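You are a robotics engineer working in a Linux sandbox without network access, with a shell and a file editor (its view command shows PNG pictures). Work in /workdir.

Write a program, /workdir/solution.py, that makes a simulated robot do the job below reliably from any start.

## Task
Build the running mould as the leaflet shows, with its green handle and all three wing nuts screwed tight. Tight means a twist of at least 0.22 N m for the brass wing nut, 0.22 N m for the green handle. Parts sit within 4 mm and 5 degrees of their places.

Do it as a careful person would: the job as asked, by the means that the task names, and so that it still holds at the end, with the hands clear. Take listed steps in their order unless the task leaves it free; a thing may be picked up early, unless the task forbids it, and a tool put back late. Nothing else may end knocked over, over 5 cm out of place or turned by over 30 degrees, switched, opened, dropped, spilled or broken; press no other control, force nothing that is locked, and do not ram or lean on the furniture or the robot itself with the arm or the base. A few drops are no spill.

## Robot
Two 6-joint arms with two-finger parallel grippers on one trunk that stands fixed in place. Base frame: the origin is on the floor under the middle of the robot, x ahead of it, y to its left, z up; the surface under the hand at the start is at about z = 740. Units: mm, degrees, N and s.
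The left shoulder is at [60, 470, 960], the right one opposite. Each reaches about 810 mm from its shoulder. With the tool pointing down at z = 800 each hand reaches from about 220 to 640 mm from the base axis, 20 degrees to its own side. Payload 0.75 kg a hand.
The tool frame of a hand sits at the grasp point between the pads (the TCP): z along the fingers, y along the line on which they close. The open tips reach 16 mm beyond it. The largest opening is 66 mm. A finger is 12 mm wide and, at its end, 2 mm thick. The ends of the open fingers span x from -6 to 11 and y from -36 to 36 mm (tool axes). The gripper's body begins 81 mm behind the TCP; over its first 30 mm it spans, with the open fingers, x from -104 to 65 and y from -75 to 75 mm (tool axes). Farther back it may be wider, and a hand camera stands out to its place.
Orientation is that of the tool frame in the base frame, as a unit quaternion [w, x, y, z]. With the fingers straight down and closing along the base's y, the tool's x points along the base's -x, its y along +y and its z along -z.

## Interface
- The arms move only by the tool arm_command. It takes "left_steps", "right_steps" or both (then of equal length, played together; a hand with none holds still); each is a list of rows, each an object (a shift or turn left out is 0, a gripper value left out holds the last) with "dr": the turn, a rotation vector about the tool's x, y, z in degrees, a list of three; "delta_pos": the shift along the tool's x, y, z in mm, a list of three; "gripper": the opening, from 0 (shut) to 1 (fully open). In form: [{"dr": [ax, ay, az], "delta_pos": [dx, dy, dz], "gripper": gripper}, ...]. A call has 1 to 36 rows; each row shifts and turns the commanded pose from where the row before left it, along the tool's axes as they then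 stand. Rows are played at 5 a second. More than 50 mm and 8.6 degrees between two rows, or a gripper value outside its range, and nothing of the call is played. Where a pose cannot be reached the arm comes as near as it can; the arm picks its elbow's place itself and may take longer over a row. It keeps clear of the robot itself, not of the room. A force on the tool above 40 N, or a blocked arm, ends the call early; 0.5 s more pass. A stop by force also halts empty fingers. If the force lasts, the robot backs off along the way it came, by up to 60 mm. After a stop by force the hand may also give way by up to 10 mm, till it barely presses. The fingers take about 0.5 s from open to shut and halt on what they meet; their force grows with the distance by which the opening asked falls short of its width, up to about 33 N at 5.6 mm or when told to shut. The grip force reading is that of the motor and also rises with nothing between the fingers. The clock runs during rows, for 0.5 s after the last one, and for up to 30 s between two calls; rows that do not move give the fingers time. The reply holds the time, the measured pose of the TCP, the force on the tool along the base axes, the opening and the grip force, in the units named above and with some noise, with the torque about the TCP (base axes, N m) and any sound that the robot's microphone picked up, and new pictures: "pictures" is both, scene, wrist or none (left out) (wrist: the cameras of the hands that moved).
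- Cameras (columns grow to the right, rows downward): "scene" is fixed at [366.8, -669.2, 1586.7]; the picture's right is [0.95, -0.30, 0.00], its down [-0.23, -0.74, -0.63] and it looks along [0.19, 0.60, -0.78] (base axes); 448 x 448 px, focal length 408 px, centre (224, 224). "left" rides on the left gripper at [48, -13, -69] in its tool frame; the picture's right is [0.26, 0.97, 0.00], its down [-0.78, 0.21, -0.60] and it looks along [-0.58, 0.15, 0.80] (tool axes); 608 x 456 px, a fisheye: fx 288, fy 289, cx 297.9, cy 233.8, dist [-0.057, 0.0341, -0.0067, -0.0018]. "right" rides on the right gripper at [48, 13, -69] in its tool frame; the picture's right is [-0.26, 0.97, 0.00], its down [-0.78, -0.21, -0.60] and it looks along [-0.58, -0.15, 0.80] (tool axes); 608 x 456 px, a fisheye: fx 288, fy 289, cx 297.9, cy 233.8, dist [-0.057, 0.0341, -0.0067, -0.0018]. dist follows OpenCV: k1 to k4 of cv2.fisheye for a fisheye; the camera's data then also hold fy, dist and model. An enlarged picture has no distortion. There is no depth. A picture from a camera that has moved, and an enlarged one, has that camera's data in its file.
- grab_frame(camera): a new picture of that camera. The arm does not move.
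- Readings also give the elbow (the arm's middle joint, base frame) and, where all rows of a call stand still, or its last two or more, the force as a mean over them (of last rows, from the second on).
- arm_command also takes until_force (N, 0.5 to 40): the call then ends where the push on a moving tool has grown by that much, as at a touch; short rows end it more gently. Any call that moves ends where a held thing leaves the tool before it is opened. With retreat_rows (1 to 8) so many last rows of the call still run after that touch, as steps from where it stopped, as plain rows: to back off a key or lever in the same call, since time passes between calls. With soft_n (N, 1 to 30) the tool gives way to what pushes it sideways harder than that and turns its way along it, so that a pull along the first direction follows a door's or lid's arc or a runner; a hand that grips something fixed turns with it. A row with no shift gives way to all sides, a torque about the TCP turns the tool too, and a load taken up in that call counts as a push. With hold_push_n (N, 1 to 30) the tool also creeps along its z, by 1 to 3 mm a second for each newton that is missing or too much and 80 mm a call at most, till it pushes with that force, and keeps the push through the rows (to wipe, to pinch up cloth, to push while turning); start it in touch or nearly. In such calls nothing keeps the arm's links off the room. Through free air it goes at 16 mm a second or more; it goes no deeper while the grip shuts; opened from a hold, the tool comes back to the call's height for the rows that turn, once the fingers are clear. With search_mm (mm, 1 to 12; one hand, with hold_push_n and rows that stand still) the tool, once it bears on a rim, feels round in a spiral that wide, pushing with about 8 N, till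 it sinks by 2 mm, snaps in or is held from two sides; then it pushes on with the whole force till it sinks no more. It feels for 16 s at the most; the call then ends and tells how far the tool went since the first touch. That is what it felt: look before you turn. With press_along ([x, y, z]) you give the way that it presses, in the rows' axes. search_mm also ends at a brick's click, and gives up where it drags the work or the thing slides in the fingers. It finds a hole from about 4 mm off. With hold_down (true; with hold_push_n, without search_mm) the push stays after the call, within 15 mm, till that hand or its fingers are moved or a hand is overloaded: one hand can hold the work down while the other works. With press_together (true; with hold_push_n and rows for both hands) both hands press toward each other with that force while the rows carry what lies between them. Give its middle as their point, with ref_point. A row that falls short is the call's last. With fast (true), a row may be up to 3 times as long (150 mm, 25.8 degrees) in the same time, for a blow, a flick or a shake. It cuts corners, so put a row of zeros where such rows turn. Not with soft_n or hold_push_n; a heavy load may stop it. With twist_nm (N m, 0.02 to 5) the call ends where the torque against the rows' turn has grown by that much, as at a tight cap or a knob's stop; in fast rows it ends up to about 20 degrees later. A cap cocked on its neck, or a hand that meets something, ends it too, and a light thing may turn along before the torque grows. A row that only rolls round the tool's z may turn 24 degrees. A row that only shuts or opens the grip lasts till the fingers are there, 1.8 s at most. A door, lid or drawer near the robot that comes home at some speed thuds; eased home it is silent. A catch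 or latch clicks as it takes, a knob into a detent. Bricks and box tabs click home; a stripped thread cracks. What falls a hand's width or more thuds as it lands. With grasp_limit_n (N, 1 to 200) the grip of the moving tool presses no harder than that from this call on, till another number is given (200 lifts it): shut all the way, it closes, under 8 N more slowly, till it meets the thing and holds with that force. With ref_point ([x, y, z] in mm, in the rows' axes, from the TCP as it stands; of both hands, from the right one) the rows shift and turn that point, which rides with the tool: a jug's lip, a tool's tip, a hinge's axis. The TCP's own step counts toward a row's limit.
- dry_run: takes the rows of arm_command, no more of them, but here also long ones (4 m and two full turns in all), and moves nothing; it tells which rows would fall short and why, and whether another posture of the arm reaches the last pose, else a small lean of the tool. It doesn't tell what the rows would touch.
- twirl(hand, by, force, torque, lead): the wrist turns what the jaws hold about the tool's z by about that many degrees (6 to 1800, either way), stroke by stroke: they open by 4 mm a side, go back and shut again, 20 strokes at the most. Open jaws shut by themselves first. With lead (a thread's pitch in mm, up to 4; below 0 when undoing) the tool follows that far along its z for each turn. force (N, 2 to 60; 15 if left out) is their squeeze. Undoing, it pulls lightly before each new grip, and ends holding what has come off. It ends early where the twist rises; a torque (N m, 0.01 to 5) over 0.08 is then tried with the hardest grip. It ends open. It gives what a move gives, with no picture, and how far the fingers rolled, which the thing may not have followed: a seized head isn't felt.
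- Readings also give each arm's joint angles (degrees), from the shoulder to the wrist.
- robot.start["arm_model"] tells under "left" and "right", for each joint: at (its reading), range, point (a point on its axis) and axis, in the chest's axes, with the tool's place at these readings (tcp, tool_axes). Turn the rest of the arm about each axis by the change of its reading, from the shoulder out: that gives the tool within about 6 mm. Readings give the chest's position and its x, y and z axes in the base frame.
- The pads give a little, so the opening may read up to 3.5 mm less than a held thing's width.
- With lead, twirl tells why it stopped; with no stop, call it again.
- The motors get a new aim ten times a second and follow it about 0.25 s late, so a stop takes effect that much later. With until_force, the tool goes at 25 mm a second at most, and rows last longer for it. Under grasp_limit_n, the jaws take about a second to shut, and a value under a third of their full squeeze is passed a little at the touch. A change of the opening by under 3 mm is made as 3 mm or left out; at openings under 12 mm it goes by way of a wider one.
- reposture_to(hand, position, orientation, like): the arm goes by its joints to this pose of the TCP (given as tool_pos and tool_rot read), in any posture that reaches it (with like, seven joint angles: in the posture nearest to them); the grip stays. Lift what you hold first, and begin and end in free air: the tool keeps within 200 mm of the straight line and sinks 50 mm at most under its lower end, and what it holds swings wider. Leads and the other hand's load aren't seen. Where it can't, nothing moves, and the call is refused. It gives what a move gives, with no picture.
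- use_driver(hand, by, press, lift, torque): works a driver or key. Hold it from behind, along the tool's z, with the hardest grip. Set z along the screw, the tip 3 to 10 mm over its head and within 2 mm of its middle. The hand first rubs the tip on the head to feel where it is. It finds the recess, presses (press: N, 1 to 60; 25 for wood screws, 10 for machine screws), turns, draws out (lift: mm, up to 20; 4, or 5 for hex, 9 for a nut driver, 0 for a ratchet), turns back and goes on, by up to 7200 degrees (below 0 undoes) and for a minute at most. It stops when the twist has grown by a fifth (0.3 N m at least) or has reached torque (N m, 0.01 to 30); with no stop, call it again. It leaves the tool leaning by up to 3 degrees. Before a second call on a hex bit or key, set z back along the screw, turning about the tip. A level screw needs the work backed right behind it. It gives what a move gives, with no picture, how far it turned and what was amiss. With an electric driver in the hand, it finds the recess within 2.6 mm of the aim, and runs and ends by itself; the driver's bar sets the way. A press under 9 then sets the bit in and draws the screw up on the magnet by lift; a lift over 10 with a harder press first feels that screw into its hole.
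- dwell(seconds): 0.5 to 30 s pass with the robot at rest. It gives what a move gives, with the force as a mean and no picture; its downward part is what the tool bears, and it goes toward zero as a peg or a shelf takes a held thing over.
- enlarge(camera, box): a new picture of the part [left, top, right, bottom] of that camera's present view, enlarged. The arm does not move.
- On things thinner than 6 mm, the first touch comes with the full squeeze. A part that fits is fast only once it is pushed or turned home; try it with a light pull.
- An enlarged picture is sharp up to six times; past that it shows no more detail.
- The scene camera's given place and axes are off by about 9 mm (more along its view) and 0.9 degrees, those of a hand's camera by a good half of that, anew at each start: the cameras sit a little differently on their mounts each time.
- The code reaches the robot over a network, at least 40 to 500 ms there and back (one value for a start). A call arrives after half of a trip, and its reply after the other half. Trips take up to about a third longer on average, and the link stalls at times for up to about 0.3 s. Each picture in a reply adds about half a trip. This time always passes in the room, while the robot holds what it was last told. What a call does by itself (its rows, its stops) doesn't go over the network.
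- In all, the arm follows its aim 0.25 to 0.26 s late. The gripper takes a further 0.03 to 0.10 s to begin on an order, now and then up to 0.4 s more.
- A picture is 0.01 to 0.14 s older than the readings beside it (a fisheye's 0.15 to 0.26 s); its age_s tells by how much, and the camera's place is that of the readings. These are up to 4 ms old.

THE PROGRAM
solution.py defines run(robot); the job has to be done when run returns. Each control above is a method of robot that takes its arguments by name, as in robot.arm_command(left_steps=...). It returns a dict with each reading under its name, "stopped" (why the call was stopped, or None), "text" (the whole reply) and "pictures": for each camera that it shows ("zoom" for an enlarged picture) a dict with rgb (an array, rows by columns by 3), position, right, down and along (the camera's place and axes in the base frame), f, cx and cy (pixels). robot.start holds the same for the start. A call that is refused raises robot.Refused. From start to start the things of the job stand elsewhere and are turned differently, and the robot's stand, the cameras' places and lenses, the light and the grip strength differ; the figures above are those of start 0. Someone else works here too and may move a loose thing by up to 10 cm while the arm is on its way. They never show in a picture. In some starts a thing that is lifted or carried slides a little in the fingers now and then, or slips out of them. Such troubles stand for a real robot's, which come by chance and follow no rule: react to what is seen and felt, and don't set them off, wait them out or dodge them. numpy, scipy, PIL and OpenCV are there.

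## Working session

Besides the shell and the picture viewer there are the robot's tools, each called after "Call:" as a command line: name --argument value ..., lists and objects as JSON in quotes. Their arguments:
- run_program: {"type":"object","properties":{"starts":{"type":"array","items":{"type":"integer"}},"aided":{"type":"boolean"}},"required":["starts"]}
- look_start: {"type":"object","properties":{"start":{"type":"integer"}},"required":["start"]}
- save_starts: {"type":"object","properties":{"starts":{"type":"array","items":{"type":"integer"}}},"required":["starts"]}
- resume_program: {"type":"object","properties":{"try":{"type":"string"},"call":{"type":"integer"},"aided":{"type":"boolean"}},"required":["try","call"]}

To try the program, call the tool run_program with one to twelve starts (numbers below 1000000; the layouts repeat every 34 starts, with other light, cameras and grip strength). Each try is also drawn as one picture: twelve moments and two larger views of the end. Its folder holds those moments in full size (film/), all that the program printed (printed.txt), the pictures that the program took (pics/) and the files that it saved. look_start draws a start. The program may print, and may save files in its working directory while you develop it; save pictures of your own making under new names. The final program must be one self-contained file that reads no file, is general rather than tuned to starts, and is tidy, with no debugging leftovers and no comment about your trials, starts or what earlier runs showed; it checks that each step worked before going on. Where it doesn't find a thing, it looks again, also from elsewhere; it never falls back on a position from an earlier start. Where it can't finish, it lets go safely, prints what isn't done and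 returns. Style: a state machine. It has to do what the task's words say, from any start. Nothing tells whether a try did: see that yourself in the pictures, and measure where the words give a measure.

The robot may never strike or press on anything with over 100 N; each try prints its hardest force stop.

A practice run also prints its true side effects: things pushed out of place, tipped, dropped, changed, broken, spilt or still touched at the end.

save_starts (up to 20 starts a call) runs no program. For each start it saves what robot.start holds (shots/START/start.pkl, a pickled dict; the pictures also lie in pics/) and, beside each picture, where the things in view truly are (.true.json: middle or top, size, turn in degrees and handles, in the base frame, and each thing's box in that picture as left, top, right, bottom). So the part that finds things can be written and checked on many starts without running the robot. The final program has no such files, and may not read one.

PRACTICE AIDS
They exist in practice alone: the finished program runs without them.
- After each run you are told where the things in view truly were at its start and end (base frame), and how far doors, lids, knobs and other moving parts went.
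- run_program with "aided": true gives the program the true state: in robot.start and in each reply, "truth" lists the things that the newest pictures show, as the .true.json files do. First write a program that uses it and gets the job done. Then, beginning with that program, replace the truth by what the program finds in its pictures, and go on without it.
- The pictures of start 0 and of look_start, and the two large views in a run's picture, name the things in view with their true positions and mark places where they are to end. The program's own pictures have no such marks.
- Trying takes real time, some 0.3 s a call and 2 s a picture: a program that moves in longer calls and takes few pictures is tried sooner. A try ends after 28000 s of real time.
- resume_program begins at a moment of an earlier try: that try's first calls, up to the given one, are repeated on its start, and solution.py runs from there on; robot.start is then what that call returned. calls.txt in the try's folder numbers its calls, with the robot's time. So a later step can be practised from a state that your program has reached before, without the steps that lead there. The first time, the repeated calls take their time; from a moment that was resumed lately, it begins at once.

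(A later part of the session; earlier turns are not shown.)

```bash
cd /workdir; cat src/p4_arms.py src/p5_motion.py
```

```text
# ---------------------------------------------------------------- arms

LIMITS = np.array([[-170, 170], [-100, 69.5], [4, 172], [-172, 172], [5, 124], [-172, 172]], float)
FRICTION, LOAD_FRICTION = np.array([0.26, 0.13, 0.13, 0.08, 0.07, 0.29]), 0.48
SOFTNESS = np.array([0, 0.107, 0.099, 0.4, 0.29, 0])
MASSES = dict(slipper=0.22, stock=0.12, template=0.1, brace=0.04, nut=0.015, handle=0.02)
ERROR_SIZES = np.array([2.5] * 6 + [1.5, 1.5, 3, 0.5, 0.5] + [5] * 3 + [0.5] * 3)
UPPER_ARM, FOREARM, HAND = np.array([59.55, 0, 300]), 300.0, 199.7
OPEN = 66.0


def picture_pose(picture):
    axes = np.array([picture['right'], picture['down'], picture['along']]).T
    return pose(Rotation.from_matrix(axes).as_matrix(), picture['position'])


class Arm:
    """An arm's readings, what it was told, and the errors that lie between its readings and the room."""

    def __init__(self, name, start):
        self.name, self.side = name, 1 if name == 'right' else -1
        self.shoulder = np.array([60.0, -470 * self.side, 960])
        self.errors = np.zeros(len(ERROR_SIZES))
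        self.picture = start['pictures'][name]
        self.mount = inv(self.reported(start)) @ picture_pose(self.picture)
        self.read(start)
        self.opening, self.adrift = OPEN, True
        self.load = self.hold = self.grasp = self.sureness = None
        self.told(self.aim_for(self.q))

    def reported(self, reply):
        w, x, y, z = reply[self.name + '_tool_rot']
        return pose(Rotation.from_quat([x, y, z, w]).as_matrix(), reply[self.name + '_tool_pos'])

    def read(self, reply):
        self.q = self.fused(np.delete(np.array(reply[self.name + '_joint angles'], float), 2), self.reported(reply))
        self.width, self.force = reply[self.name + '_width'], np.array(reply[self.name + '_force'])

    def fused(self, q, T):
        """Joint angles that agree best with these angles and this reported pose."""
        axes, points, reached = self.chain(q)
        J = np.vstack([np.radians(np.cross(axes, reached[:3, 3] - points)).T, axes.T])
        miss = np.r_[T[:3, 3] - reached[:3, 3], rvec(T[:3, :3] @ reached[:3, :3].T)]
        weight = np.repeat([0.1, 0.035], 3) ** -2.0
        return q + np.linalg.solve(J.T @ (J * weight[:, None]) + np.eye(6) / 0.03 ** 2, J.T @ (weight * miss))

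    def chain(self, q):
        """The joints' axes, a point on each, and the tool's pose, as the robot reckons them."""
        waist = rz(self.side * q[0])
        elbow = self.shoulder + waist @ ry(q[1]) @ UPPER_ARM
        forearm = waist @ ry(q[1] + q[2])
        wrist = elbow + forearm[:, 2] * FOREARM
        rolled = forearm @ rz(self.side * q[3])
        R = rolled @ ry(q[4]) @ rz(self.side * q[5])
        axes = [self.side * Z, waist[:, 1], waist[:, 1], self.side * forearm[:, 2], rolled[:, 1], self.side * R[:, 2]]
        return np.array(axes), np.array([self.shoulder] * 2 + [elbow] + [wrist] * 3), pose(R, wrist + R[:, 2] * HAND)

    def aim_for(self, q, way=0):
        """The aim that brings the soft joints to a posture against weight and friction, each moving this way."""
        axes, points, T = self.chain(q)
        weights = [(0.81, points[2], 2), (1.09, points[3], 3), (0.95, apply(T, [-27, 0, -80]), 6)]
        if self.load:
            weights.append((MASSES[self.load.name], apply(T @ self.hold, self.load.shape.centre), 6))
        sag = SOFTNESS * sum(mass * (np.cross(place - points, 9.81e-3 * Z) * axes).sum(1) * (np.arange(6) < joints)
                             for mass, place, joints in weights)
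        return q + sag + way * (FRICTION + LOAD_FRICTION * np.abs(sag))

    def told(self, aim):
        self.aim, self.sent = aim, self.chain(aim)[2]

    def row(self, aim):
        """The row that takes the arm's aim there; what the robot rounds off is made up in the next."""
        step = inv(self.sent) @ self.chain(aim)[2]
        moving = np.r_[[(aim != self.aim)[:5].any()] * 5, (aim != self.aim).any()]
        shift, turn = np.split(np.r_[step[:3, 3].round(1), rvec(step).round(2)] * moving, 2)
        self.aim, self.sent = aim, self.sent @ pose(rmat(turn), shift)
        return dict(delta_pos=shift.tolist(), dr=turn.tolist(), gripper=self.opening / OPEN)

    def base(self):
        tilt = rmat([*self.errors[9:11], 0])
        return pose(tilt, self.shoulder + self.errors[6:9] - tilt @ self.shoulder)

    def tool(self, q=None):
        """Where the tool truly is at these readings."""
        return self.base() @ self.chain((self.q if q is None else q) + self.errors[:6])[2]

    def eye(self):
        """The camera's true pose in the tool frame."""
        return pose(rmat(self.errors[14:]), self.errors[11:14]) @ self.mount

    def camera(self, q=None):
        return self.tool(q) @ self.eye()

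    def postures(self, poses):
        """The readings at which the tool truly has these poses; nan where it cannot get."""
        poses = inv(self.base()) @ poses
        wrist = poses[..., :3, 3] - HAND * poses[..., :3, 2] - self.shoulder
        waist, out, upper = np.arctan2(wrist[..., 1], wrist[..., 0]), norm(wrist[..., :2]), norm(UPPER_ARM)
        cosine = (norm(wrist) ** 2 - upper ** 2 - FOREARM ** 2) / (2 * upper * FOREARM)
        bend = np.arccos(np.where(np.abs(cosine) <= 1, cosine, np.nan))
        lean = np.arctan2(out, wrist[..., 2]) - np.arctan2(FOREARM * np.sin(bend), upper + FOREARM * np.cos(bend))
        cw, sw, cp, sp = np.cos(waist), np.sin(waist), np.cos(lean + bend), np.sin(lean + bend)
        forearm = np.stack([cw * cp, sw * cp, -sp, -sw, cw, 0 * cw, cw * sp, sw * sp, cp], -1).reshape(cw.shape + (3, 3))
        M, kink = forearm @ poses[..., :3, :3], np.arctan2(UPPER_ARM[0], UPPER_ARM[2])
        q = np.stack([self.side * waist, lean - kink, bend + kink, self.side * np.arctan2(M[..., 1, 2], M[..., 0, 2]),
                      np.arccos(np.clip(M[..., 2, 2], -1, 1)), self.side * np.arctan2(M[..., 2, 1], -M[..., 2, 0])], -1)
        q = (np.degrees(q) - self.errors[:6] + 180) % 360 - 180
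        return np.where(((q > LIMITS[:, 0]) & (q < LIMITS[:, 1])).all(-1)[..., None], q, np.nan)

    def effort(self, a, b):
        """How many rows at full speed lie between two postures."""
        poses = [self.chain(q)[2] for q in np.linspace(a, b, 4)]
        return 3 * max(max(np.array(gap(A, B)) / [43, 7.4]) for A, B in zip(poses, poses[1:]))

    def bridge(self, a, b):
        """The aims that lead from aim a to aim b in steps that a row can take."""
        if (a[:5] == b[:5]).all():
            short = abs(a[5] - b[5]) < 23
        else:
            short = (np.array(gap(self.chain(a)[2], self.chain(b)[2])) < [49, 8.4]).all() and np.abs(a - b).max() < 25
        return [b] if short else self.bridge(a, (a + b) / 2) + self.bridge((a + b) / 2, b)

    def raised(self, q, rise):
        """A posture like q with the hand about so much higher."""
        lean = np.degrees(rise / max(norm((self.chain(q)[1][3] - self.shoulder)[:2]), 250))
        return np.clip(q + [0, -lean, 0, 0, lean * np.cos(np.radians(q[3])), 0], LIMITS[:, 0], LIMITS[:, 1])

    def hand(self, T=None, width=None, whole=True):
        shape = hand_shape(round(self.width if width is None else width), whole)
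        return Body(self.name, shape, self.tool() if T is None else T)

    def limbs(self, q=None):
        """Points along the arm, each the middle of a ball of radius LIMB."""
        points, T = self.chain((self.q if q is None else q) + self.errors[:6])[1:]
        return apply(self.base(), np.vstack([np.linspace(points[1], points[2], 7), np.linspace(points[2], points[3], 9)[1:],
                                             points[3] + 40 * T[:3, 2]]))


LIMB = 42.0


# ---------------------------------------------------------------- calibration on the bench's texture

MAP_STEP, MAP_CORNER, MAP_SIZE = 1.25, np.array([150.0, -800.0]), (600, 1280)


def disc(size):
    return cv2.getStructuringElement(cv2.MORPH_ELLIPSE, (size, size))


def bench_pixels(view):
    """The picture's log brightness, and where it shows the bare bench."""
    red, green, blue = np.moveaxis(np.log(cv2.GaussianBlur(view.rgb.astype(np.float32), (0, 0), 0.8) + 4), 2, 0)
    teal, cool = (green + blue) / 2 - red, blue - green
    core = (teal > 0.3) & (green > 3.55) & (cool > -0.2)
    if core.sum() < 500:
        return red, np.zeros_like(core)
    usual_teal, usual_cool = np.median(teal[core]), np.median(cool[core])
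    core = (teal > 0.4 * usual_teal) & (green > 3.55) & (cool > usual_cool - 0.25)
    bench = cv2.morphologyEx(cv2.morphologyEx(core.astype(np.uint8), cv2.MORPH_OPEN, disc(3)), cv2.MORPH_CLOSE, disc(11))
    other = ((teal < -0.1) | (cool < usual_cool - 0.35) | (green < 3.4)).astype(np.uint8)
    return red, cv2.erode(bench & ~cv2.morphologyEx(other, cv2.MORPH_OPEN, disc(2)), disc(7)) > 0


def bench_map(view):
    """The bench's fine texture as this view shows it from above, and where it shows it."""
    cells = (np.moveaxis(np.mgrid[:MAP_SIZE[0]:4, :MAP_SIZE[1]:4], 0, 2) + 1.5) * MAP_STEP + MAP_CORNER
    points = np.insert(cells, 2, BENCH, 2)
    blur = norm(points - view.centre) ** 2 / (view.centre[2] - BENCH) / view.focal[0]
    coarse = np.dstack([view.project(points), blur]).astype(np.float32)
    fine = cv2.resize(coarse, MAP_SIZE[::-1], interpolation=cv2.INTER_LINEAR)
    brightness, bench = bench_pixels(view)
    shown = cv2.remap(bench.astype(np.float32), fine[..., :2].copy(), None, cv2.INTER_NEAREST) * (fine[..., 2] < 3.2)
    texture = sample(np.ascontiguousarray(brightness), fine[..., :2]) * shown
    near, wide = (cv2.GaussianBlur(texture, (0, 0), s) / (cv2.GaussianBlur(shown, (0, 0), s) + 1e-4) for s in (1, 7))
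    return (near - wide) * shown, shown


def matching_spots(first, second, reach, half=14, stride=22):
    """Pairs of places on two maps of the bench that show the same spot."""
    size, rim = 2 * half + 1, half + reach
    usable = (cv2.blur(first[1], (size, size)) > 0.93) & (cv2.blur(second[1], (size, size)) > (0.93 if reach < 10 else 0.5))
    pairs = []
    for i, j in np.argwhere(usable[rim:-rim:stride, rim:-rim:stride]) * stride + rim:
        likeness = cv2.matchTemplate(second[0][i - rim:i + rim + 1, j - rim:j + rim + 1],
                                     first[0][i - half:i + half + 1, j - half:j + half + 1], cv2.TM_CCOEFF_NORMED)
        a, b = np.unravel_index(likeness.argmax(), likeness.shape)
        if not 0.6 < likeness[a, b] < 0.9999 or min(a, b) == 0 or max(a, b) == 2 * reach:
            continue
        c = likeness[a - 1:a + 2, b - 1:b + 2]
        twist = (c[2, 2] + c[0, 0] - c[2, 0] - c[0, 2]) / 4
        bend = -np.array([[c[2, 1] + c[0, 1] - 2 * c[1, 1], twist], [twist, c[1, 2] + c[1, 0] - 2 * c[1, 1]]])
        if np.linalg.eigvalsh(bend)[0] > 0.015:
            shift = np.linalg.solve(bend, [c[2, 1] - c[0, 1], c[1, 2] - c[1, 0]]) / 2 + [a - reach, b - reach]
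            pairs.append([[i, j], shift + [i, j]])
    if len(pairs) < 8:
        return None
    pairs = np.array(pairs) * MAP_STEP + MAP_CORNER
    agree = cv2.findHomography(pairs[:, 0], pairs[:, 1], cv2.RANSAC, 1.0 if reach < 10 else 2.0)[1].ravel() > 0
    return np.insert(pairs[agree], 2, BENCH, 2) if agree.sum() >= 8 else None


def ground_slopes(view, pixels):
    """Where pixels lie on the bench, and how these places move with the view's six degrees of freedom."""
    points = view.ground(pixels)
    ray = points - view.centre
    moves = np.concatenate([np.broadcast_to(np.eye(3), (len(ray), 3, 3)), np.radians(np.cross(np.eye(3), ray[:, None]))], 1)
    return points[:, :2], (moves[..., :2] - moves[..., 2:] * (ray[:, :2] / ray[:, 2:])[:, None]).transpose(0, 2, 1)


def difference(A, B):
    return np.r_[A[:3, 3] - B[:3, 3], rvec(A[:3, :3] @ B[:3, :3].T)]


def adjust(arms, views, matches, width):
    """One step of the bundle adjustment of the views' poses and the arms' errors; returns the misses."""
    count, first = len(ERROR_SIZES), 6 * len(views)
    H, g, misses = np.zeros((first + 2 * count,) * 2), np.zeros(first + 2 * count), []

    def add(slots, J, miss, weight):
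        H[np.ix_(slots, slots)] += J.T @ (J * weight[:, None])
        g[slots] += J.T @ (weight * miss)

    for i, j, *pixels in matches:
        (here, A), (there, B) = ground_slopes(views[i], pixels[0]), ground_slopes(views[j], pixels[1])
        misses.append(norm(here - there))
        add(np.r_[6 * i:6 * i + 6, 6 * j:6 * j + 6], np.concatenate([A, -B], 2).reshape(-1, 12), (here - there).ravel(),
            np.repeat(2 / (1 + (misses[-1] / width) ** 2), 2))
    for k, arm in enumerate(arms):
        slots, errors = first + count * k + np.arange(count), arm.errors
        add(slots, np.eye(count), errors, ERROR_SIZES ** -2.0)
        for i, view in enumerate(views):
            if view.arm is arm:
                expected, slopes = arm.camera(view.q), []
                for step in 0.01 * np.eye(count):
                    arm.errors = errors + step
                    slopes.append(difference(expected, arm.camera(view.q)) / 0.01)
                arm.errors, miss = errors, difference(view.T, expected) / VIEW_SLACK
                add(np.r_[6 * i:6 * i + 6, slots], np.hstack([np.eye(6), np.transpose(slopes)]) / VIEW_SLACK[:, None], miss,
                    np.full(6, 1 / (1 + miss @ miss / 100)))
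    step = -np.linalg.solve(H, g)
    for i, view in enumerate(views):
        nudge(view, step[6 * i:6 * i + 6])
    for k, arm in enumerate(arms):
        arm.errors = arm.errors + step[first + count * k:][:count]
    return np.concatenate(misses)


VIEW_SLACK = np.repeat([0.3, 0.08], 3)


def calibrate(arms, views):
    """Finds the arms' errors from the bench's texture; tells whether the views then agree."""
    for reach in (52, 36, 12, 4):
        maps = [bench_map(view) for view in views]
        shown = np.array([m[1][::16, ::16].ravel() for m in maps])
        overlap = shown @ shown.T * (1 - np.eye(len(views)))
        across = overlap * [[a.arm is not b.arm for a in views] for b in views]
        pairs = {tuple(sorted((i, j))) for table, most in ((overlap, 5), (across, 2))
                 for i, row in enumerate(table) for j in np.argsort(-row)[:most] if row[j] > 20}
        spots = {(i, j): matching_spots(maps[i], maps[j], reach) for i, j in pairs}
        matches = [(i, j, views[i].project(s[:, 0]), views[j].project(s[:, 1])) for (i, j), s in spots.items() if s is not None]
        if not matches:
            return False
        for width in (reach, reach / 2, reach / 4, 2, 1):
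            misses = adjust(arms, views, matches, width)
    for view in views:
        view.blinds = [view.arm.hand(view.T @ inv(view.arm.eye()), view.width, False)]
    linked = {k for match in matches for k in match[:2]}
    return np.median(misses) < 0.5 and len(linked) > 0.7 * len(views)


# ---------------------------------------------------------------- moving about

PARK = np.array([-30, -35, 120, 0, 90, 0.0])
SURVEY = np.array([[-13, -14, 129, -21, 51, -59], [-6, -12, 127, -20, 54, -106], [-5, 18, 94, -23, 56, -52],
                   [41, 24, 92, -63, 80, -106], [42, 43, 61, -53, 98, -128], [56, 45, 51, -42, 54, -128],
                   [33, 28, 76, -24, 52, -148], [36, 17, 106, 65, 56, 9], [55, 10, 99, -9, 79, 41],
                   [15, 17, 82, 6, 64, 149], [-12, 10, 108, 55, 35, 133]], float)
FAR = 40.0


class Setback(Exception):
    """A move that did not work; the state machine looks again and tries once more."""


def separation(a, b):
    """How far two bodies are apart, up to FAR; below 0 where they meet."""
    least = FAR
    if norm(a.centre - b.centre) < a.shape.radius + b.shape.radius + FAR:
        for one, other in ((a, b), (b, a)):
            points = apply(inv(other.T) @ one.T, one.shape.skin)
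            points = points[(np.abs(points - other.shape.centre) < other.shape.half + FAR).all(1)]
            if len(points):
                least = min(least, float(other.shape.distance(points).min()))
    return least


def limb_gap(limbs, body):
    if norm(limbs - body.centre).min() > body.shape.radius + LIMB + FAR:
        return FAR
    return float(body.shape.distance(apply(inv(body.T), limbs)).min() - LIMB)


def arm_gap(arm, q, moving, other, their_q):
    """How near an arm and the bodies that move with it come to the other arm."""
    limbs, theirs, their_hand = arm.limbs(q), other.limbs(their_q), other.hand(other.tool(their_q))
    return min(norm(limbs[:, None] - theirs).min() - 2 * LIMB, limb_gap(limbs, their_hand),
               *(min(limb_gap(theirs, body), separation(body, their_hand)) for body in moving))


def lowest(body):
    return float(apply(body.T, body.shape.corners)[:, 2].min() - BENCH)


class Rig:
    """Both arms and the things on the bench: moves that keep clear of them, and pictures."""

    def __init__(self, robot):
        self.robot = robot
        self.arms = [Arm(name, robot.start) for name in ('left', 'right')]
        self.bodies, self.reserved, self.bench = [], [], None
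        self.random = np.random.default_rng(0)

    def other(self, arm):
        return self.arms[arm is self.arms[0]]

    def call(self, control, **arguments):
        try:
            reply = getattr(self.robot, control)(**arguments)
        except self.robot.Refused as refusal:
            raise Setback(f'{control} was refused: {refusal}') from refusal
        if 'left_tool_pos' in reply:
            for arm in self.arms:
                arm.read(reply)
                if arm.load:
                    arm.load.T = arm.tool() @ arm.hold
        return reply

    def play(self, arm, aims, **options):
        """Sends the arm's aim through these joint angles, one row each."""
        aims = [aim for a, b in zip([arm.aim] + aims, aims) for aim in arm.bridge(a, b)]
        for first in range(0, len(aims), 36):
            adrift, arm.adrift = arm.adrift, True
            try:
                reply = self.call('arm_command', **{arm.name + '_steps': [arm.row(aim) for aim in aims[first:first + 36]]}, **options)
                if reply['stopped']:
                    raise Setback(f'the {arm.name} arm was stopped: {reply["stopped"]}')
            except Setback:
                arm.told(arm.aim_for(arm.q))
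                raise
            arm.adrift = adrift
        return reply

    def follow(self, arm, path, pace=1.0, bias=0, **options):
        """Leads the readings through these postures, at this share of the full speed."""
        aims, start = [], arm.q
        for goal in path:
            count = int(np.ceil(arm.effort(start, goal) / pace))
            way = np.clip((goal - start) / 0.06, -1, 1)
            shares = np.linspace(0, 1, max(count, 1) + 1)[1:]
            if goal is path[-1] and count > 1:
                shares = np.r_[shares[:-1], 1 - 0.45 / count, 1 - 0.12 / count, 1]
            aims += [arm.aim_for(q, way) + bias for q in start + shares[:, None] * (goal - start)]
            start = goal
        return self.play(arm, aims + aims[-1:], **options)

    def resume(self, arm):
        """Tells the arm its aim anew, as after a stop; it has to stand in free air."""
        arm.told(arm.aim_for(arm.q))
        self.call('reposture_to', hand=arm.name, position=arm.sent[:3, 3].tolist(), like=np.insert(arm.aim, 2, 0).tolist(),
                  orientation=Rotation.from_matrix(arm.sent[:3, :3]).as_quat()[[3, 0, 1, 2]].tolist())
        arm.adrift = False

    def posture(self, arm, T):
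        q = arm.postures(T)
        if np.isnan(q).any():
            raise Setback(f'the {arm.name} arm cannot reach {T[:3, 3].round()}')
        return q

    def line(self, arm, T, speed=60.0, **options):
        """Moves the tool straight to a pose at so many mm a second."""
        start = arm.tool()
        count = int(max(np.array(gap(start, T)) / [15, 6])) + 1
        path = [self.posture(arm, blend(start, T, share)) for share in np.linspace(0, 1, count + 1)[1:]]
        if np.abs(np.diff([arm.q] + path, axis=0)).max() > 60:
            raise Setback(f'the {arm.name} wrist would have to flip')
        return self.follow(arm, path, speed / 225, **options)

    def settle(self, arm, T, within=0.8, tries=5, tips=circle(15, 3, 10)):
        """Corrects the aim till these points of the tool stand where they are at T; tells the miss."""
        goal, bias = self.posture(arm, T), 0
        for attempt in range(tries + 1):
            miss = norm((apply(arm.tool(), tips) - apply(T, tips)) * [1, 1, 0.6]).max()
            if miss < within or attempt == tries:
                return miss
            self.follow(arm, [goal], 0.2, bias)
            bias = bias + 0.4 * (goal - arm.q)

    def view(self, arm):
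        picture = self.call('grab_frame', camera=arm.name)['pictures'][arm.name]
        q = arm.fused(arm.q, picture_pose(picture) @ inv(arm.mount))
        view = View(picture, arm.camera(q), [arm.hand(arm.tool(q), whole=False), self.other(arm).hand()])
        view.arm, view.q, view.width = arm, q, arm.width
        return view

    def room(self, arm, q, moving, skip=()):
        """How near the arm and these bodies that move with it come to the things on the bench."""
        limbs = arm.limbs(q)
        least = min(limbs[:, 2].min() - LIMB - BENCH, FAR)
        for body in self.bodies:
            if body not in skip:
                least = min(least, *(separation(part, body) for part in moving), limb_gap(limbs, body))
        return float(least)

    def clearance(self, arm, q):
        """How near the arm and its load come to the bench, the things on it and the other arm."""
        T, other = arm.tool(q), self.other(arm)
        moving = [arm.hand(T)] + ([arm.load.at(T @ arm.hold)] if arm.load else [])
        return min(self.room(arm, q, moving, [arm.load]), *map(lowest, moving), arm_gap(arm, q, moving, other, other.q))

    def passable(self, arm, path, ends, margin):
        """Whether a path keeps the margin, or near its ends no less than they have."""
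        counts = [int(3 * arm.effort(a, b)) + 2 for a, b in zip(path, path[1:])]
        steps = np.vstack([np.linspace(a, b, n)[1:] for a, b, n in zip(path, path[1:], counts)])
        for index in self.random.permutation(len(steps) - 1):
            needed = min(margin, ends[0] + 2 * index - 1, ends[1] + 2 * (len(steps) - index - 2) - 1)
            if self.clearance(arm, steps[index]) < needed:
                return False
        return True

    def route(self, arm, goal):
        """Postures that lead to the goal over and round everything."""
        ends = self.clearance(arm, arm.q), self.clearance(arm, goal)
        for margin in (30, 15):
            for attempt in range(40):
                rise = (0, 50, 100, 170)[attempt % 4]
                via = [arm.raised(arm.q, rise), arm.raised(goal, rise)] if rise else []
                if attempt >= 4:
                    middle = (arm.q + goal) / 2 + self.random.normal(size=6) * [10, 0, 0, 20, 20, 30]
                    middle[1:3] += self.random.uniform(0, 0.8, 2) * (PARK - middle)[1:3]
                    via.insert(len(via) // 2, np.clip(middle, LIMITS[:, 0] + 10, LIMITS[:, 1] - 10))
                if self.passable(arm, [arm.q] + via + [goal], ends, margin):
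                    return via + [goal]
        raise Setback(f'no free way for the {arm.name} arm')

    def go(self, arm, goal):
        if arm.adrift and self.clearance(arm, arm.q) > 10:
            self.resume(arm)
        if np.abs(goal - arm.q).max() > 1:
            self.follow(arm, self.route(arm, goal), 0.7 if arm.load else 1.0)

    def grip(self, arm, opening, **options):
        arm.opening = float(np.clip(opening, 0, OPEN))
        self.play(arm, [arm.aim] * 3, **options)

    def survey(self):
        """Pictures of the whole bench from high above it."""
        views = []
        for arm in self.arms:
            self.go(arm, PARK)
        for arm in self.arms:
            for q in SURVEY:
                self.follow(arm, [q])
                self.play(arm, [arm.aim] * 2)
                views.append(self.view(arm))
            self.follow(arm, [PARK])
        return views
```

```bash
cd /workdir; cat src/p6_finding.py
```

```text
# ---------------------------------------------------------------- finding things

WORK_AREA = np.array([[170.0, -680.0], [830.0, 680.0]])
LEAFLET_AREA = np.array([[600.0, -450.0], [1000.0, 450.0]])
ON_BENCH = slack([10, 10, 0.4], [0.5, 0.5, 15])
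SLACKS = dict(template=slack([10, 10, 6], [8, 8, 15]), nut=slack([10, 10, 1], [4, 4, 15]), handle=slack([10, 10, 1], [4, 4, 15]))
LIES = dict(
    slipper=[(np.eye(3), 0)], rest=[(np.eye(3), 0)], leaflet=[(np.eye(3), 0)],
    stock=[(np.eye(3), 0), (ry(90), 0), (ry(-90), 0)],
    brace=[(np.eye(3), 0), (rx(90), 0)],
    nut=[(rx(90), -0.5), (np.eye(3), 0)],
    handle=[(rx(77), 0), (np.eye(3), 0)],
    template=[(ry(roll), 0) for roll in (-69, 90, 180, -25, 0, 25, 55, 125, -45, -90, -125)]
    + [(rx(pitch), 0) for pitch in (-13, -7, 7, 13)] + [(np.eye(3), 12), (ry(-75), 8), (ry(-59), 0)])


def ramp(value, low, high):
    return np.clip((value - low) / (high - low), 0, 1)


def colours(view):
    """For each kind of thing, how much each pixel looks like it; the bench's colour is the measure."""
    if 'colours' not in view.cache:
        light = np.log(cv2.GaussianBlur(view.rgb.astype(np.float32), (0, 0), 0.7) + 6)
        bench = bench_pixels(view)[1]
        red, green, blue = np.moveaxis(light - (np.median(light[bench], 0) if bench.sum() > 2000 else np.log([66, 108, 115])), 2, 0)
        warm, yellow = (red - green).astype(np.float32), (green - blue).astype(np.float32)
        brace = ramp(warm - yellow, 0.6, 0.76)
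        stock = ramp(yellow - warm, -0.48, -0.38) * ramp(yellow, 0.18, 0.28) * ramp(warm, 0.45, 0.6) * ramp(green, -0.7, -0.4)
        wood = ramp(warm, 0.55, 0.65) * ramp(yellow, 0.08, 0.16) * (1 - brace) * (1 - 0.7 * stock)
        nut = ramp(yellow - 0.5 * warm, 0.02, 0.2) * ramp(warm, 0.25, 0.45)
        found = dict(
            brace=brace, stock=stock, slipper=wood, rest=wood, nut=nut,
            handle=ramp(yellow, 0.15, 0.27) * ramp(warm, 0.5, 0.35),
            template=np.maximum(ramp(warm, 0.3, 0.48), ramp(warm - green, 0.4, 0.6)) * ramp(yellow, 0.17, 0.1)
            * ramp(warm, 0.72, 0.6) * ramp(green, -0.9, -0.6),
            leaflet=ramp(warm, 0.35, 0.5) * ramp(green, 0, 0.3),
            bench=ramp(warm, 0.45, 0.25) * ramp(yellow, 0.2, 0.1) * ramp(warm - green, 0.6, 0.4))
        view.cache['colours'] = {name: (255 * image).astype(np.uint8) for name, image in found.items()}
    return view.cache['colours']


def open_pixels(view, bodies):
    """Where a picture shows the room with neither the robot nor these bodies in the way."""
    pixels = np.moveaxis(np.mgrid[2:view.size[1]:4, 2:view.size[0]:4][::-1], 0, 2) - 0.5
    ends = view.centre + 900 * view.rays(pixels).reshape(-1, 3)
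    free = view.sees(ends, bodies).reshape(pixels.shape[:2]).astype(np.uint8)
    return cv2.resize(cv2.erode(free, disc(3)), tuple(view.size), interpolation=cv2.INTER_NEAREST)


def bench_outline(views):
    """The corners of the bench top, as far as the views show it."""
    shown = sum(bench_map(view)[1] for view in views) > 1.5
    shown = cv2.morphologyEx(shown.astype(np.uint8), cv2.MORPH_OPEN, disc(15))
    corners = cv2.convexHull(np.argwhere(shown).astype(np.int32))[:, 0] * MAP_STEP + MAP_CORNER
    return Shape().solid(np.vstack([np.insert(corners, 2, z, 1) for z in (0, 2000)])).done(500)


def colour_volume(views, name, corner, cells, step, known):
    """For each cell of a grid: the share of the views that show the thing's colour there, not the bench."""
    flat = (np.moveaxis(np.indices(cells[:2] + (1,)), 0, 3)[:, :, 0] * step + corner).astype(np.float32)
    shown, against = np.zeros((2,) + cells, np.float32)
    for view in views:
        evidence = np.dstack([colours(view)[name], colours(view)['bench']]) * open_pixels(view, known)[..., None]
        for level in range(cells[2]):
            points = flat[::2, ::2] + level * step * Z
            coarse = np.dstack([view.project(points), ramp(norm(points - view.centre), 800, 300) / 255]).astype(np.float32)
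            fine = cv2.warpAffine(coarse, np.eye(2, 3) * 2, cells[1::-1], borderMode=cv2.BORDER_REPLICATE)
            seen = cv2.remap(evidence, fine[..., :2].copy(), None, cv2.INTER_LINEAR)
            shown[..., level] += fine[..., 2] * seen[..., 0]
            against[..., level] += fine[..., 2] * seen[..., 1]
    return shown / (shown + 2 * against + 0.1 + 0.03 * len(views))


@functools.cache
def probes(name):
    """Points within a thing's shape, and points just outside it."""
    shape = SHAPES[name]
    rim = np.clip(shape.radius / 6, 4, 12)
    points = shape.centre + np.random.default_rng(0).uniform(-1, 1, (40000, 3)) * (shape.half + 2 * rim)
    if name == 'leaflet':
        points = points[(points[:, 2] > 0) & (points[:, 2] < 20) & (points[:, 1] < -50)]
    distance = shape.distance(points)
    return points[distance < 0][:120], points[(distance > 0.6 * rim) & (distance < 1.4 * rim)][:120]


def resting(shape, R, place, lift=0.0):
    """The pose of a shape that is turned by R and lies on the bench with its middle over a place."""
    p = np.append(place[:2], 0) - R @ shape.centre
    return pose(R, [p[0], p[1], BENCH + lift - (shape.corners @ R[2]).min()])


def guesses(views, name, region, bench, known, most):
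    """The poses on the bench that best match where the thing's colour is seen."""
    shape, (inner, outer) = SHAPES[name], probes(name)
    step = 3.0 if shape.radius < 40 else 4.0
    tall = max(apply(resting(shape, R, Z, lift), inner)[:, 2].max() - BENCH for R, lift in LIES[name])
    corner = np.append(region[0] - shape.radius - 20, BENCH + 1.5)
    cells = tuple(np.ceil(np.append(region[1] + shape.radius + 20 - corner[:2], tall + 14) / step).astype(int) + 1)
    volume = colour_volume(views, name, corner, cells, step, known)
    span = int(min(shape.radius / 2, 100 if name == 'leaflet' else 30) / step)
    near = cv2.dilate(cv2.blur(volume.max(2), (3, 3)), disc(2 * span + 1))
    places = np.argwhere(near[::2, ::2] > 0.25) * 2
    spots = np.insert(places * step + corner[:2], 2, BENCH, 1)
    places = places[((spots[:, :2] >= region[0]) & (spots[:, :2] <= region[1])).all(1)
                    & (bench.distance(spots) < {'rest': -35, 'slipper': -25, 'leaflet': 100}.get(name, 0))]
    strides, volume, found = np.array([cells[1] * cells[2], cells[2], 1]), volume.ravel(), []
    patches = places // (8 if name == 'template' else 2) @ [1000, 1]
    for (R, lift), yaw in itertools.product(LIES[name], range(0, 360, 24 if shape.radius < 40 else 5)):
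        T, score = resting(shape, rz(yaw) @ R, np.zeros(2), lift), 0
        for points, weight in ((inner, 1), (outer, -0.6)):
            offsets = np.rint((apply(T, points) - [0, 0, corner[2]]) / step).astype(int)
            offsets = offsets[(offsets[:, 2] >= 0) & (offsets[:, 2] < cells[2])] @ strides
            score = score + weight * volume.take(places[:, :1] * strides[0] + places[:, 1:] * strides[1] + offsets, mode='clip').mean(1)
        order = np.argsort(-score)
        for index in order[np.sort(np.unique(patches[order], return_index=True)[1])[:12]]:
            found.append((score[index], shifted(T, np.append(places[index] * step + corner[:2], 0))))
    chosen = []
    for score, T in sorted(found, key=lambda f: -f[0]):
        if len(chosen) == most or score < 0.12:
            break
        apart = np.array([norm(apply(T, inner[:12]) - apply(other, inner[:12])).mean() for other in chosen])
        if (apart > 2.5 * step).all() and (apart < 1.5 * shape.radius).sum() < 10:
            chosen.append(T)
    return chosen


def nearest_views(views, body, known, most):
    """The views that show most of a body, and largest."""
    points = apply(body.T, probes(body.name)[0][:30])
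    worth = [view.sees(points, known).mean() / norm(view.centre - body.centre) for view in views]
    return [views[i] for i in np.argsort(worth)[::-1][:most] if worth[i] > 0]


def colour_share(views, body, known):
    """Of what the views show where the body is taken to be: the share that has its colour."""
    points, shares = apply(body.T, probes(body.name)[0]), []
    for view in views:
        column, row = np.rint(view.project(points[view.sees(points, known)])).astype(int).T
        shares.append((colours(view)[body.name][row, column] + 255.0 - colours(view)['bench'][row, column]) / 510)
    return float(np.concatenate(shares + [[0]]).mean())


def refine(views, body, known, reaches=(8, 4, 2), loose=None):
    """Fits the body to the views; returns how well they agree with it, from 0 to 1."""
    edges, count = fit(views, {body: SLACKS.get(body.name, ON_BENCH) if loose is None else loose}, known, reaches)[body]
    return edges * count / (count + 3) * colour_share(views, body, known)


def find(views, name, region, bench, known, count=1):
    """Up to count things of this name, apart from the known ones; the best first."""
    scored = []
    for T in guesses(views, name, region, bench, known, 30 if name == 'template' else 8 + 6 * count):
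        body = Body(name, SHAPES[name], T)
        scored.append((refine(nearest_views(views, body, known, 4), body, known, (12, 8, 4, 2)), body))
    found = []
    for score, body in sorted(scored, key=lambda s: -s[0]):
        sure = sum(other.score > 0.6 for other in found) >= count
        if len(found) < count + 2 and not sure and score > 0.2 and not any(overlap(body, other) for other in found + known):
            body = polish(views, body, known)
            found += [] if any(overlap(body, other) for other in found + known) else [body]
    return sorted((body for body in found if body.score > 0.38), key=lambda body: -body.score)[:count]


def overlap(body, other):
    return (other.shape.distance(apply(inv(other.T) @ body.T, probes(body.name)[0])) < 0).mean() > 0.25


def polish(views, body, known, rounds=3):
    """The best fit among a body's pose and the poses that are easily mistaken for it."""
    views = nearest_views(views, body, known, 6)
    if body.shape.radius < 40:
        twins = [turned(body.T, rz(yaw), body.centre) for yaw in range(0, 360, 45)]
    else:
        twins = [body.T] + [body.T @ pose(None, way * 6 * np.eye(3)[body.shape.half.argmax()]) for way in (-1, 1)]
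        if body.name in ('rest', 'leaflet'):
            twins += [body.T @ pose(None, way * np.eye(3)[body.shape.half[:2].argmin()]) for way in (-21, -14, -7, 7, 14, 21)]
        if body.name == 'leaflet':
            twins += [body.T @ pose(None, way * X) for way in (-45, -30, -15, 15, 30, 45)]
        if body.name == 'slipper':
            twins += [turned(T, rz(180), body.centre) for T in twins]
        if body.name == 'template':
            twins += [turned(body.T, rmat(roll * body.T[:3, 1]), body.centre) for roll in (-10, 10)]
            twins += [body.T @ pose(rz(180), [0, y, 0]) for y in (137, 157, 177)]
    twins = [body.at(T) for T in twins]
    for twin in twins:
        twin.score = refine(views, twin, known, (5, 3, 2, 2))
    best = max(twins, key=lambda twin: twin.score)
    again = rounds > 1 and best.score < 0.6 and norm(best.centre - body.centre) > 4
    return polish(views, best, known, rounds - 1) if again else best
```

```bash
cd /workdir; cat src/p7_planning.py
```

```text
# ---------------------------------------------------------------- grasps and the order of moves

class Grasp:
    """The tool's pose in a part's frame. Only a final grasp can put the part in its place."""

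    def __init__(self, contact, approach, closing, depth, width, final, cost):
        self.T = frame(approach, closing, contact) @ pose(None, [-PAD_X, 0, depth - TIP])
        self.width, self.final, self.cost = width, final, cost
        self.opening = min(width + 17, OPEN)

    def at(self, T):
        grasp = copy.copy(self)
        grasp.T = T
        return grasp


TIP, PAD_X = 16.0, 3.0


def fan(contact, approach, closing, depth, width, tilts, final=False, cost=0.0):
    """Grasps at one place, tilted about the line on which the fingers close, either way round."""
    return [Grasp(contact, rmat(tilt * closing) @ approach, way * closing, depth, width, final, cost + abs(tilt) / 200)
            for tilt in tilts for way in (1, -1)]


def on_axis(height, depth, width):
    """Grasps from above with the part's axis on that of the wrist."""
    return [Grasp([0, way * PAD_X, height], -Z, way * X, depth, width, True, 0) for way in (1, -1)]


TILTS = (0, -15, 15, -30, 30, -45, 45, -57, 57)
GRASPS = dict(
    slipper=fan([4, 0, 10], -Z, Y, 5, 50, TILTS, True) + fan([19, 0, 29], -Z, Y, 7, 44, TILTS, True, 0.2),
    stock=fan([0, 10, 58], -Z, X, 12, 18, TILTS[:5], True) + fan([0, 55, 58], -Z, X, 12, 18, TILTS)
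    + [g for side in (-X, X) for g in fan([0, 83, 52.5], side, Z, 5, 35, (0, -30, 30), cost=0.5)],
    brace=fan([0, 0, 8], -Z, Y, 4.5, 24, TILTS[:5], True) + fan([0, 0, 8.5], -Z, Y, 4, 24, TILTS[5:], True)
    + [g for side in (-Y, Y) for g in fan([30, 0, 5.8], side, Z, 7, 11.6, (0, -30, 30), cost=0.5)],
    nut=on_axis(15, 9, 41) + fan([0, 0, 14.6], -Z, X, 3.6, 41, (-45, 45, -135, 135))
    + fan([0, 0, 14.6], -Z, X, 4.5, 41, (-65, 65, -90, 90, -115, 115)) + fan([0, 0, 14.6], -Z, X, 3, 41, (-35, 35, -145, 145), cost=0.3),
    handle=on_axis(30, 9, 36) + fan([0, 0, 30], -Z, X, 8, 36, (-22, 22, -38, 38, -52, 52, -77, 77, -105, 105, -125, 125)),
    template=[g for y in (60, 82, 104) for g in fan([0, y, 64], -Z, X, 6, 23, TILTS, True, abs(y - 82) / 100)]
    + [g for y, z in ((62, 51.7), (83, 52.5), (104, 51.7)) for g in fan([10.5, y, z], -X, Z, 7, 40, (0, -20, 20, -40, 40))]
    + [g for y in (55, 82, 109) for g in fan([-10.5, y, 64], X, Z, 9, 16, (0, -20, 20, -40, 40), cost=abs(y - 82) / 100)]
    + [g for y in (60, 104) for g in fan([0, y, 62], Z, X, 5, 23, (0, -20, 20, -40, 40))])


@functools.cache
def crowding(name, grasp):
    """A cost for how near the part comes to the hand's camera."""
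    room = SHAPES[name].distance(apply(grasp.T, [[48, 0, -69]]))[0]
    return 3 * ramp(room, 65, 20) ** 2 if room > 15 else np.inf


def way_in(T):
    """The direction in which open fingers come down on a part without touching it."""
    return unit(T[..., :3, 1] * T[..., 2:3, 1] - Z)


def backed(T, by, aloft=False):
    """The tool so far back on its way to a part that lies on the bench or is held aloft."""
    return shifted(T, -by * np.where(np.asarray(aloft)[..., None], T[..., :3, 2], way_in(T)))


RISE = 45.0
COMFORT = np.array([30, 9, 30, 50, 30, 45])


def strain(arm, tools, aloft=False):
    """How awkward it is for the arm to come down to these tool poses; inf where it cannot."""
    q, above = arm.postures(tools), arm.postures(backed(tools, RISE, aloft))
    margin = np.minimum(q - LIMITS[:, 0], LIMITS[:, 1] - q)
    cost = (ramp(margin, COMFORT, 0) ** 2).sum(-1) + (np.abs(q - above).max(-1) / 40) ** 2 + (q[..., 3] / 170) ** 2
    return np.where(np.isfinite(cost) & (margin > 1.5).all(-1), cost, np.inf)


def aliases(body):
    """The poses that a part has as well; a round part's x axis is made level."""
    if body.name != 'handle':
        return np.array([body.T, body.T @ pose(rx(180), [0, 0, 11.6])][:2 if body.name == 'brace' else 1])
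    axis = body.T[:3, 2]
    if axis[2] > 0.9:
        return np.array([body.T @ pose(rz(yaw)) for yaw in range(0, 180, 15)])
    return frame(axis, Z, body.T[:3, 3])[None]


GRID = 5.0


def free_room(bench, bodies):
    """Functions of places on the bench: how far from its rim, and how far from these bodies."""
    size = ((WORK_AREA[1] - WORK_AREA[0]) / GRID).astype(int) + 40

    def cells(points):
        return np.clip(np.rint((points[..., :2] - WORK_AREA[0]) / GRID).astype(np.int32) + 20, 0, size - 1)

    def distances(outlines, inside):
        free = np.full(size, 1 - inside, np.uint8)
        for outline in outlines:
            cv2.fillConvexPoly(free, cv2.convexHull(cells(outline)[:, ::-1].copy()), inside)
        table = GRID * np.minimum(cv2.distanceTransform(free, cv2.DIST_L2, 5), 100)
        return lambda points: table[tuple(np.moveaxis(cells(points), -1, 0))]

    return distances([bench.corners], 1), distances([apply(body.T, body.shape.corners) for body in bodies], 0)


def spread(poses, points):
    """These points at each of these poses."""
    return points @ poses[:, :3, :3].transpose(0, 2, 1) + poses[:, None, :3, 3]


def lying_about(shape, turns, step):
    """Poses all over the near part of the bench."""
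    places = np.mgrid[220:640:step, -560:561:step, :1].reshape(3, -1).T
    return np.vstack([shifted(np.repeat(resting(shape, R, np.zeros(2))[None], len(places), 0), places) for R in turns])


STABLE = dict(slipper=[np.eye(3)], stock=[np.eye(3)], brace=[np.eye(3)], nut=[np.eye(3), rx(90)],
              handle=[np.eye(3), rx(77)], template=[ry(90), ry(-69)])


def set_downs(rig, body):
    """Poses in which a part may be put down on the way, and a cost for the lack of room there."""
    poses = lying_about(body.shape, [rz(yaw) @ R for R in STABLE[body.name] for yaw in range(0, 360, 30)], 40)
    rim, things = free_room(rig.bench, [other for other in rig.bodies + rig.reserved if other is not body])
    points = spread(poses, probes(body.name)[1][:30])
    rim, things = rim(points).min(1), things(points).min(1)
    cost = 1.5 * ramp(things, 100, 10) ** 2 + ramp(rim, 50, 10) ** 2 + norm(poses[:, :2, 3] - body.centre[:2]) / 700
    return poses[(rim > 15) & (things > 15)], cost[(rim > 15) & (things > 15)]


@functools.cache
def meeting_poses(name):
    """Poses in the air between the arms, where one hand may take a part from the other."""
    turns = Rotation.random(900, rng=0).as_matrix()
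    places = np.random.default_rng(0).uniform([300, -50, BENCH + 170], [460, 50, BENCH + 240], (len(turns), 3))
    return np.array([pose(R, p - R @ SHAPES[name].centre) for R, p in zip(turns, places)])


@functools.cache
def clash(giving, taking):
    """A cost for how close two hands come with these grasps on one part."""
    if not taking.final:
        return np.inf
    giver, taker = (Body('', hand_shape(round(g.opening)), g.T) for g in (giving, taking))
    least = min(separation(giver.at(shifted(giver.T, -a * giver.T[:3, 2])), taker.at(shifted(taker.T, -b * taker.T[:3, 2])))
                for a, b in ((0, 0), (20, 0), (0, 20)))
    return 2 * ramp(least, 25, 6) ** 2 if least > 6 else np.inf


START, GOAL, DOWN, AIR = range(4)
Step = collections.namedtuple('Step', 'arm kind T grasp')


class Plan:
    """The cheapest chain of grasps, set-downs and handovers that takes a part to one of its goals.

    Each step is an arm with a grasp on the part at a pose. Collisions are checked only along the
    cheapest chain, and then the search is repeated, till a chain holds.
    """

    def __init__(self, rig, body, goals=None, goal_costs=0.0):
        self.rig, self.body = rig, body
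        self.holder = next((k for k, arm in enumerate(rig.arms) if arm.load is body), None)
        self.grasps = GRASPS[body.name] + [arm.grasp for arm in rig.arms if arm.load is body]
        downs, down_costs = set_downs(rig, body)
        groups = [aliases(body), downs if goals is None else np.array(goals), downs,
                  meeting_poses(body.name)[:0 if body.name in ('slipper', 'nut', 'handle') else None]]
        self.poses, self.kind = np.vstack(groups), np.repeat(range(4), [len(group) for group in groups])
        self.extra = np.zeros(len(self.poses))
        self.extra[self.kind == GOAL], self.extra[self.kind == DOWN] = down_costs if goals is None else goal_costs, down_costs
        self.cost = np.full((2, len(self.poses), len(self.grasps)), np.inf, np.float32)
        for index, grasp in enumerate(self.grasps):
            tools = self.poses @ grasp.T
            heights = (tools[:, 2, :3] @ hand_shape(round(grasp.opening)).corners.T).min(1) + tools[:, 2, 3] - BENCH
            usable = (heights > 0.3) & ((self.kind == AIR) | (np.abs(tools[:, 2, 1]) < 0.75))
            usable &= (self.kind != GOAL) | grasp.final | (goals is None)
            for k, arm in enumerate(rig.arms):
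                self.cost[k, usable, index] = strain(arm, tools[usable], self.kind[usable] == AIR)
            self.cost[..., index] += (grasp.cost + crowding(body.name, grasp)) * (index < len(GRASPS[body.name]))
        self.checked = set()

    def cheapest(self):
        """The cheapest chain as far as is known: arm, pose and grasp of each step, as numbers."""
        count, cost = len(GRASPS[self.body.name]), self.cost
        ends, air = np.flatnonzero((self.kind == GOAL) | (self.kind == DOWN)), np.flatnonzero(self.kind == AIR)
        lying, holding = np.where(self.kind == GOAL, self.extra, np.inf), np.full(cost.shape[::2], np.inf)
        passing = np.full((2, len(self.grasps), count), np.inf)
        for (k, given), taken in itertools.product(np.argwhere(np.isfinite(cost[:, air]).any(1)), range(count)):
            passing[k, given, taken] = 2 + clash(self.grasps[given], self.grasps[taken])
            if np.isfinite(passing[k, given, taken]):
                passing[k, given, taken] += (cost[k, air, given] + cost[1 - k, air, taken]).min()
        for _ in range(4):
            putting = (cost[:, ends] + lying[ends, None]).min(1)
            holding = np.minimum(putting, (passing + putting[::-1, None, :count]).min(2))
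            lying = np.where(self.kind == GOAL, lying, self.extra + 2 + (cost + holding[:, None])[..., :count].min((0, 2)))

        def take(node):
            k, index = np.unravel_index((cost[:, node] + holding)[:, :count].argmin(), (2, count))
            return k, node, index

        if self.holder is None:
            chain = [take(lying[self.kind == START].argmin())]
            total = lying[chain[0][1]]
        else:
            chain, total = [(self.holder, 0, count)], holding[self.holder, count]
        while np.isfinite(total) and len(chain) < 12:
            k, _, index = chain[-1]
            if holding[k, index] < putting[k, index]:
                taken = (passing[k, index] + putting[1 - k, :count]).argmin()
                node = air[(cost[k, air, index] + cost[1 - k, air, taken]).argmin()]
                chain += [(k, node, index), (1 - k, node, taken)]
                continue
            node = ends[(cost[k, ends, index] + lying[ends]).argmin()]
            chain.append((k, node, index))
            if self.kind[node] == GOAL:
                return chain[self.holder is not None:]
            chain.append(take(node))
        raise Setback(f'no way to move the {self.body.name}')

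    def tightness(self, k, node, index):
        """A cost for how near the hand comes to other things in a step; inf if it is too near."""
        arm, grasp, least = self.rig.arms[k], self.grasps[index], FAR
        for back in (0, 20, RISE):
            T = backed(self.poses[node] @ grasp.T, back, self.kind[node] == AIR)
            q = arm.postures(T)
            if np.isnan(q).any():
                return np.inf
            least = min(least, self.rig.room(arm, q, [arm.hand(T, grasp.opening)], [self.body]) - back / 10)
        return 2 * ramp(least, 10, 1) ** 2 if least > 1 else np.inf

    def steps(self):
        for _ in range(150):
            chain, before = self.cheapest(), self.cost.copy()
            first = self.holder is None and not self.checked
            starts = [tuple(step) for step in np.argwhere(np.isfinite(self.cost[:, self.kind == START]))] if first else []
            for step in set(chain + starts) - self.checked:
                self.cost[step] += self.tightness(*step)
                self.checked.add(step)
            for given, taken in zip(chain, chain[1:]):
                if self.kind[given[1]] == AIR == self.kind[taken[1]] and not self.can_meet(given, taken):
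                    self.cost[:, given[1]] = np.inf
            if all(self.cost[step] < before[step] + 0.1 for step in chain):
                return [Step(self.rig.arms[k], self.kind[node], self.poses[node], self.grasps[index]) for k, node, index in chain]
        raise Setback(f'no free way to move the {self.body.name}')

    def can_meet(self, *steps):
        (giver, p), (taker, q) = ((self.rig.arms[k], self.rig.arms[k].postures(self.poses[node] @ self.grasps[index].T))
                                  for k, node, index in steps)
        return min(norm(giver.limbs(p)[:, None] - taker.limbs(q)).min() - 2 * LIMB, limb_gap(giver.limbs(p), taker.hand(taker.tool(q))),
                   limb_gap(taker.limbs(q), giver.hand(giver.tool(p)))) > 30


# ---------------------------------------------------------------- where the parts belong

def seat(stud, z, yaw=0.0, offset=0.0):
    return pose(rz(yaw), [*stud, z]) @ pose(None, [offset, 0, 0])


def brace_seats(stud, z):
    return [seat((stud + STOCK_STUD) / 2, z, azimuth(STOCK_STUD - stud) + flip) for flip in (0, 180)]


def screw_seats(stud, z):
    return [seat(stud, z, yaw) for yaw in range(0, 360, 20)]


MOULD = dict(stock=[seat(CENTRE_STUD, 0)], template=[seat(CENTRE_STUD, 0)],
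             brace=brace_seats(LOW_STUD, 72)[:1] + brace_seats(HIGH_STUD, 84)[:1])
SCREWS = [(CENTRE_STUD, 84), (LOW_STUD, 91), (HIGH_STUD, 103), (STOCK_STUD, 103)]
ELBOW_ROOM = 24.0


def footprints(site):
    return [Body('slipper', SHAPES['slipper'], site), Body('stock', SHAPES['stock'], site @ seat(CENTRE_STUD, 0))]


def upright_strain(arm, places):
    """The strain of standing straight above these places with the wrist's roll in mid range."""
    outward = unit((places - arm.shoulder) * [1, 1, 0])
    tools = np.zeros((len(places), 4, 4))
    tools[:, :3], tools[:, 3, 3] = np.stack([-outward, np.cross(Z, outward), 0 * outward - Z, places], 2), 1
    return strain(arm, tools)


def sites(rig, slipper):
    """Poses for the slipper at which the arms can build the mould, and their costs; the best first."""
    poses = np.vstack([[slipper.T], lying_about(slipper.shape, [rz(yaw) for yaw in range(0, 360, 10)], 20)])
    cost = np.r_[0, 2 + norm(poses[1:, :2, 3] - slipper.T[:2, 3]) / 700]
    for stud, z in SCREWS:
        places = spread(poses, np.array([[*stud, z + 22]]))[:, 0]
        cost = cost + 2 * np.minimum(*(upright_strain(arm, places) for arm in rig.arms))
        poses, cost = poses[np.isfinite(cost)], cost[np.isfinite(cost)]
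    base = np.mgrid[-130:131:20, -25:26:50, :1].reshape(3, -1).T
    outline = spread(poses, np.vstack([base, np.mgrid[-9:10:18, -46:176:17, :1].reshape(3, -1).T]))
    rim, fixtures = (f(outline).min(1) for f in free_room(rig.bench, [b for b in rig.bodies if b.name not in GRASPS]))
    cost = cost + np.where((rim > 10) & (fixtures > 35), 2 * ramp(rim, 35, 10) ** 2 + 3 * ramp(fixtures, 110, 35) ** 2, np.inf)
    for body in rig.bodies:
        if body.name in GRASPS and body is not slipper:
            room = free_room(rig.bench, [body])[1](outline[:, :len(base) if body.name == 'stock' else None]).min(1)
            cost = cost + np.where(room < ELBOW_ROOM + GRID, 5 if body.name == 'template' else 3, 1.5 * ramp(room, 90, ELBOW_ROOM) ** 2)
    best = np.argsort(cost)[:min(1500, np.isfinite(cost).sum())]
    poses, cost = poses[best], cost[best]
    for name, seats in MOULD.items():
        for place, body in zip(seats, [body for body in rig.bodies if body.name == name]):
            handed = name == 'template' and body.T[2, 2] < 0.8
            cost = cost + np.min([strain(arm, poses @ place @ grasp.T) + grasp.cost + crowding(name, grasp) + 2 * ((arm.side * body.T[1, 3] > 0) != handed)
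                                  for arm in rig.arms for grasp in GRASPS[name] if grasp.final], 0)
    best = np.argsort(cost)[:min(60, np.isfinite(cost).sum())]
    return poses[best], cost[best]
```

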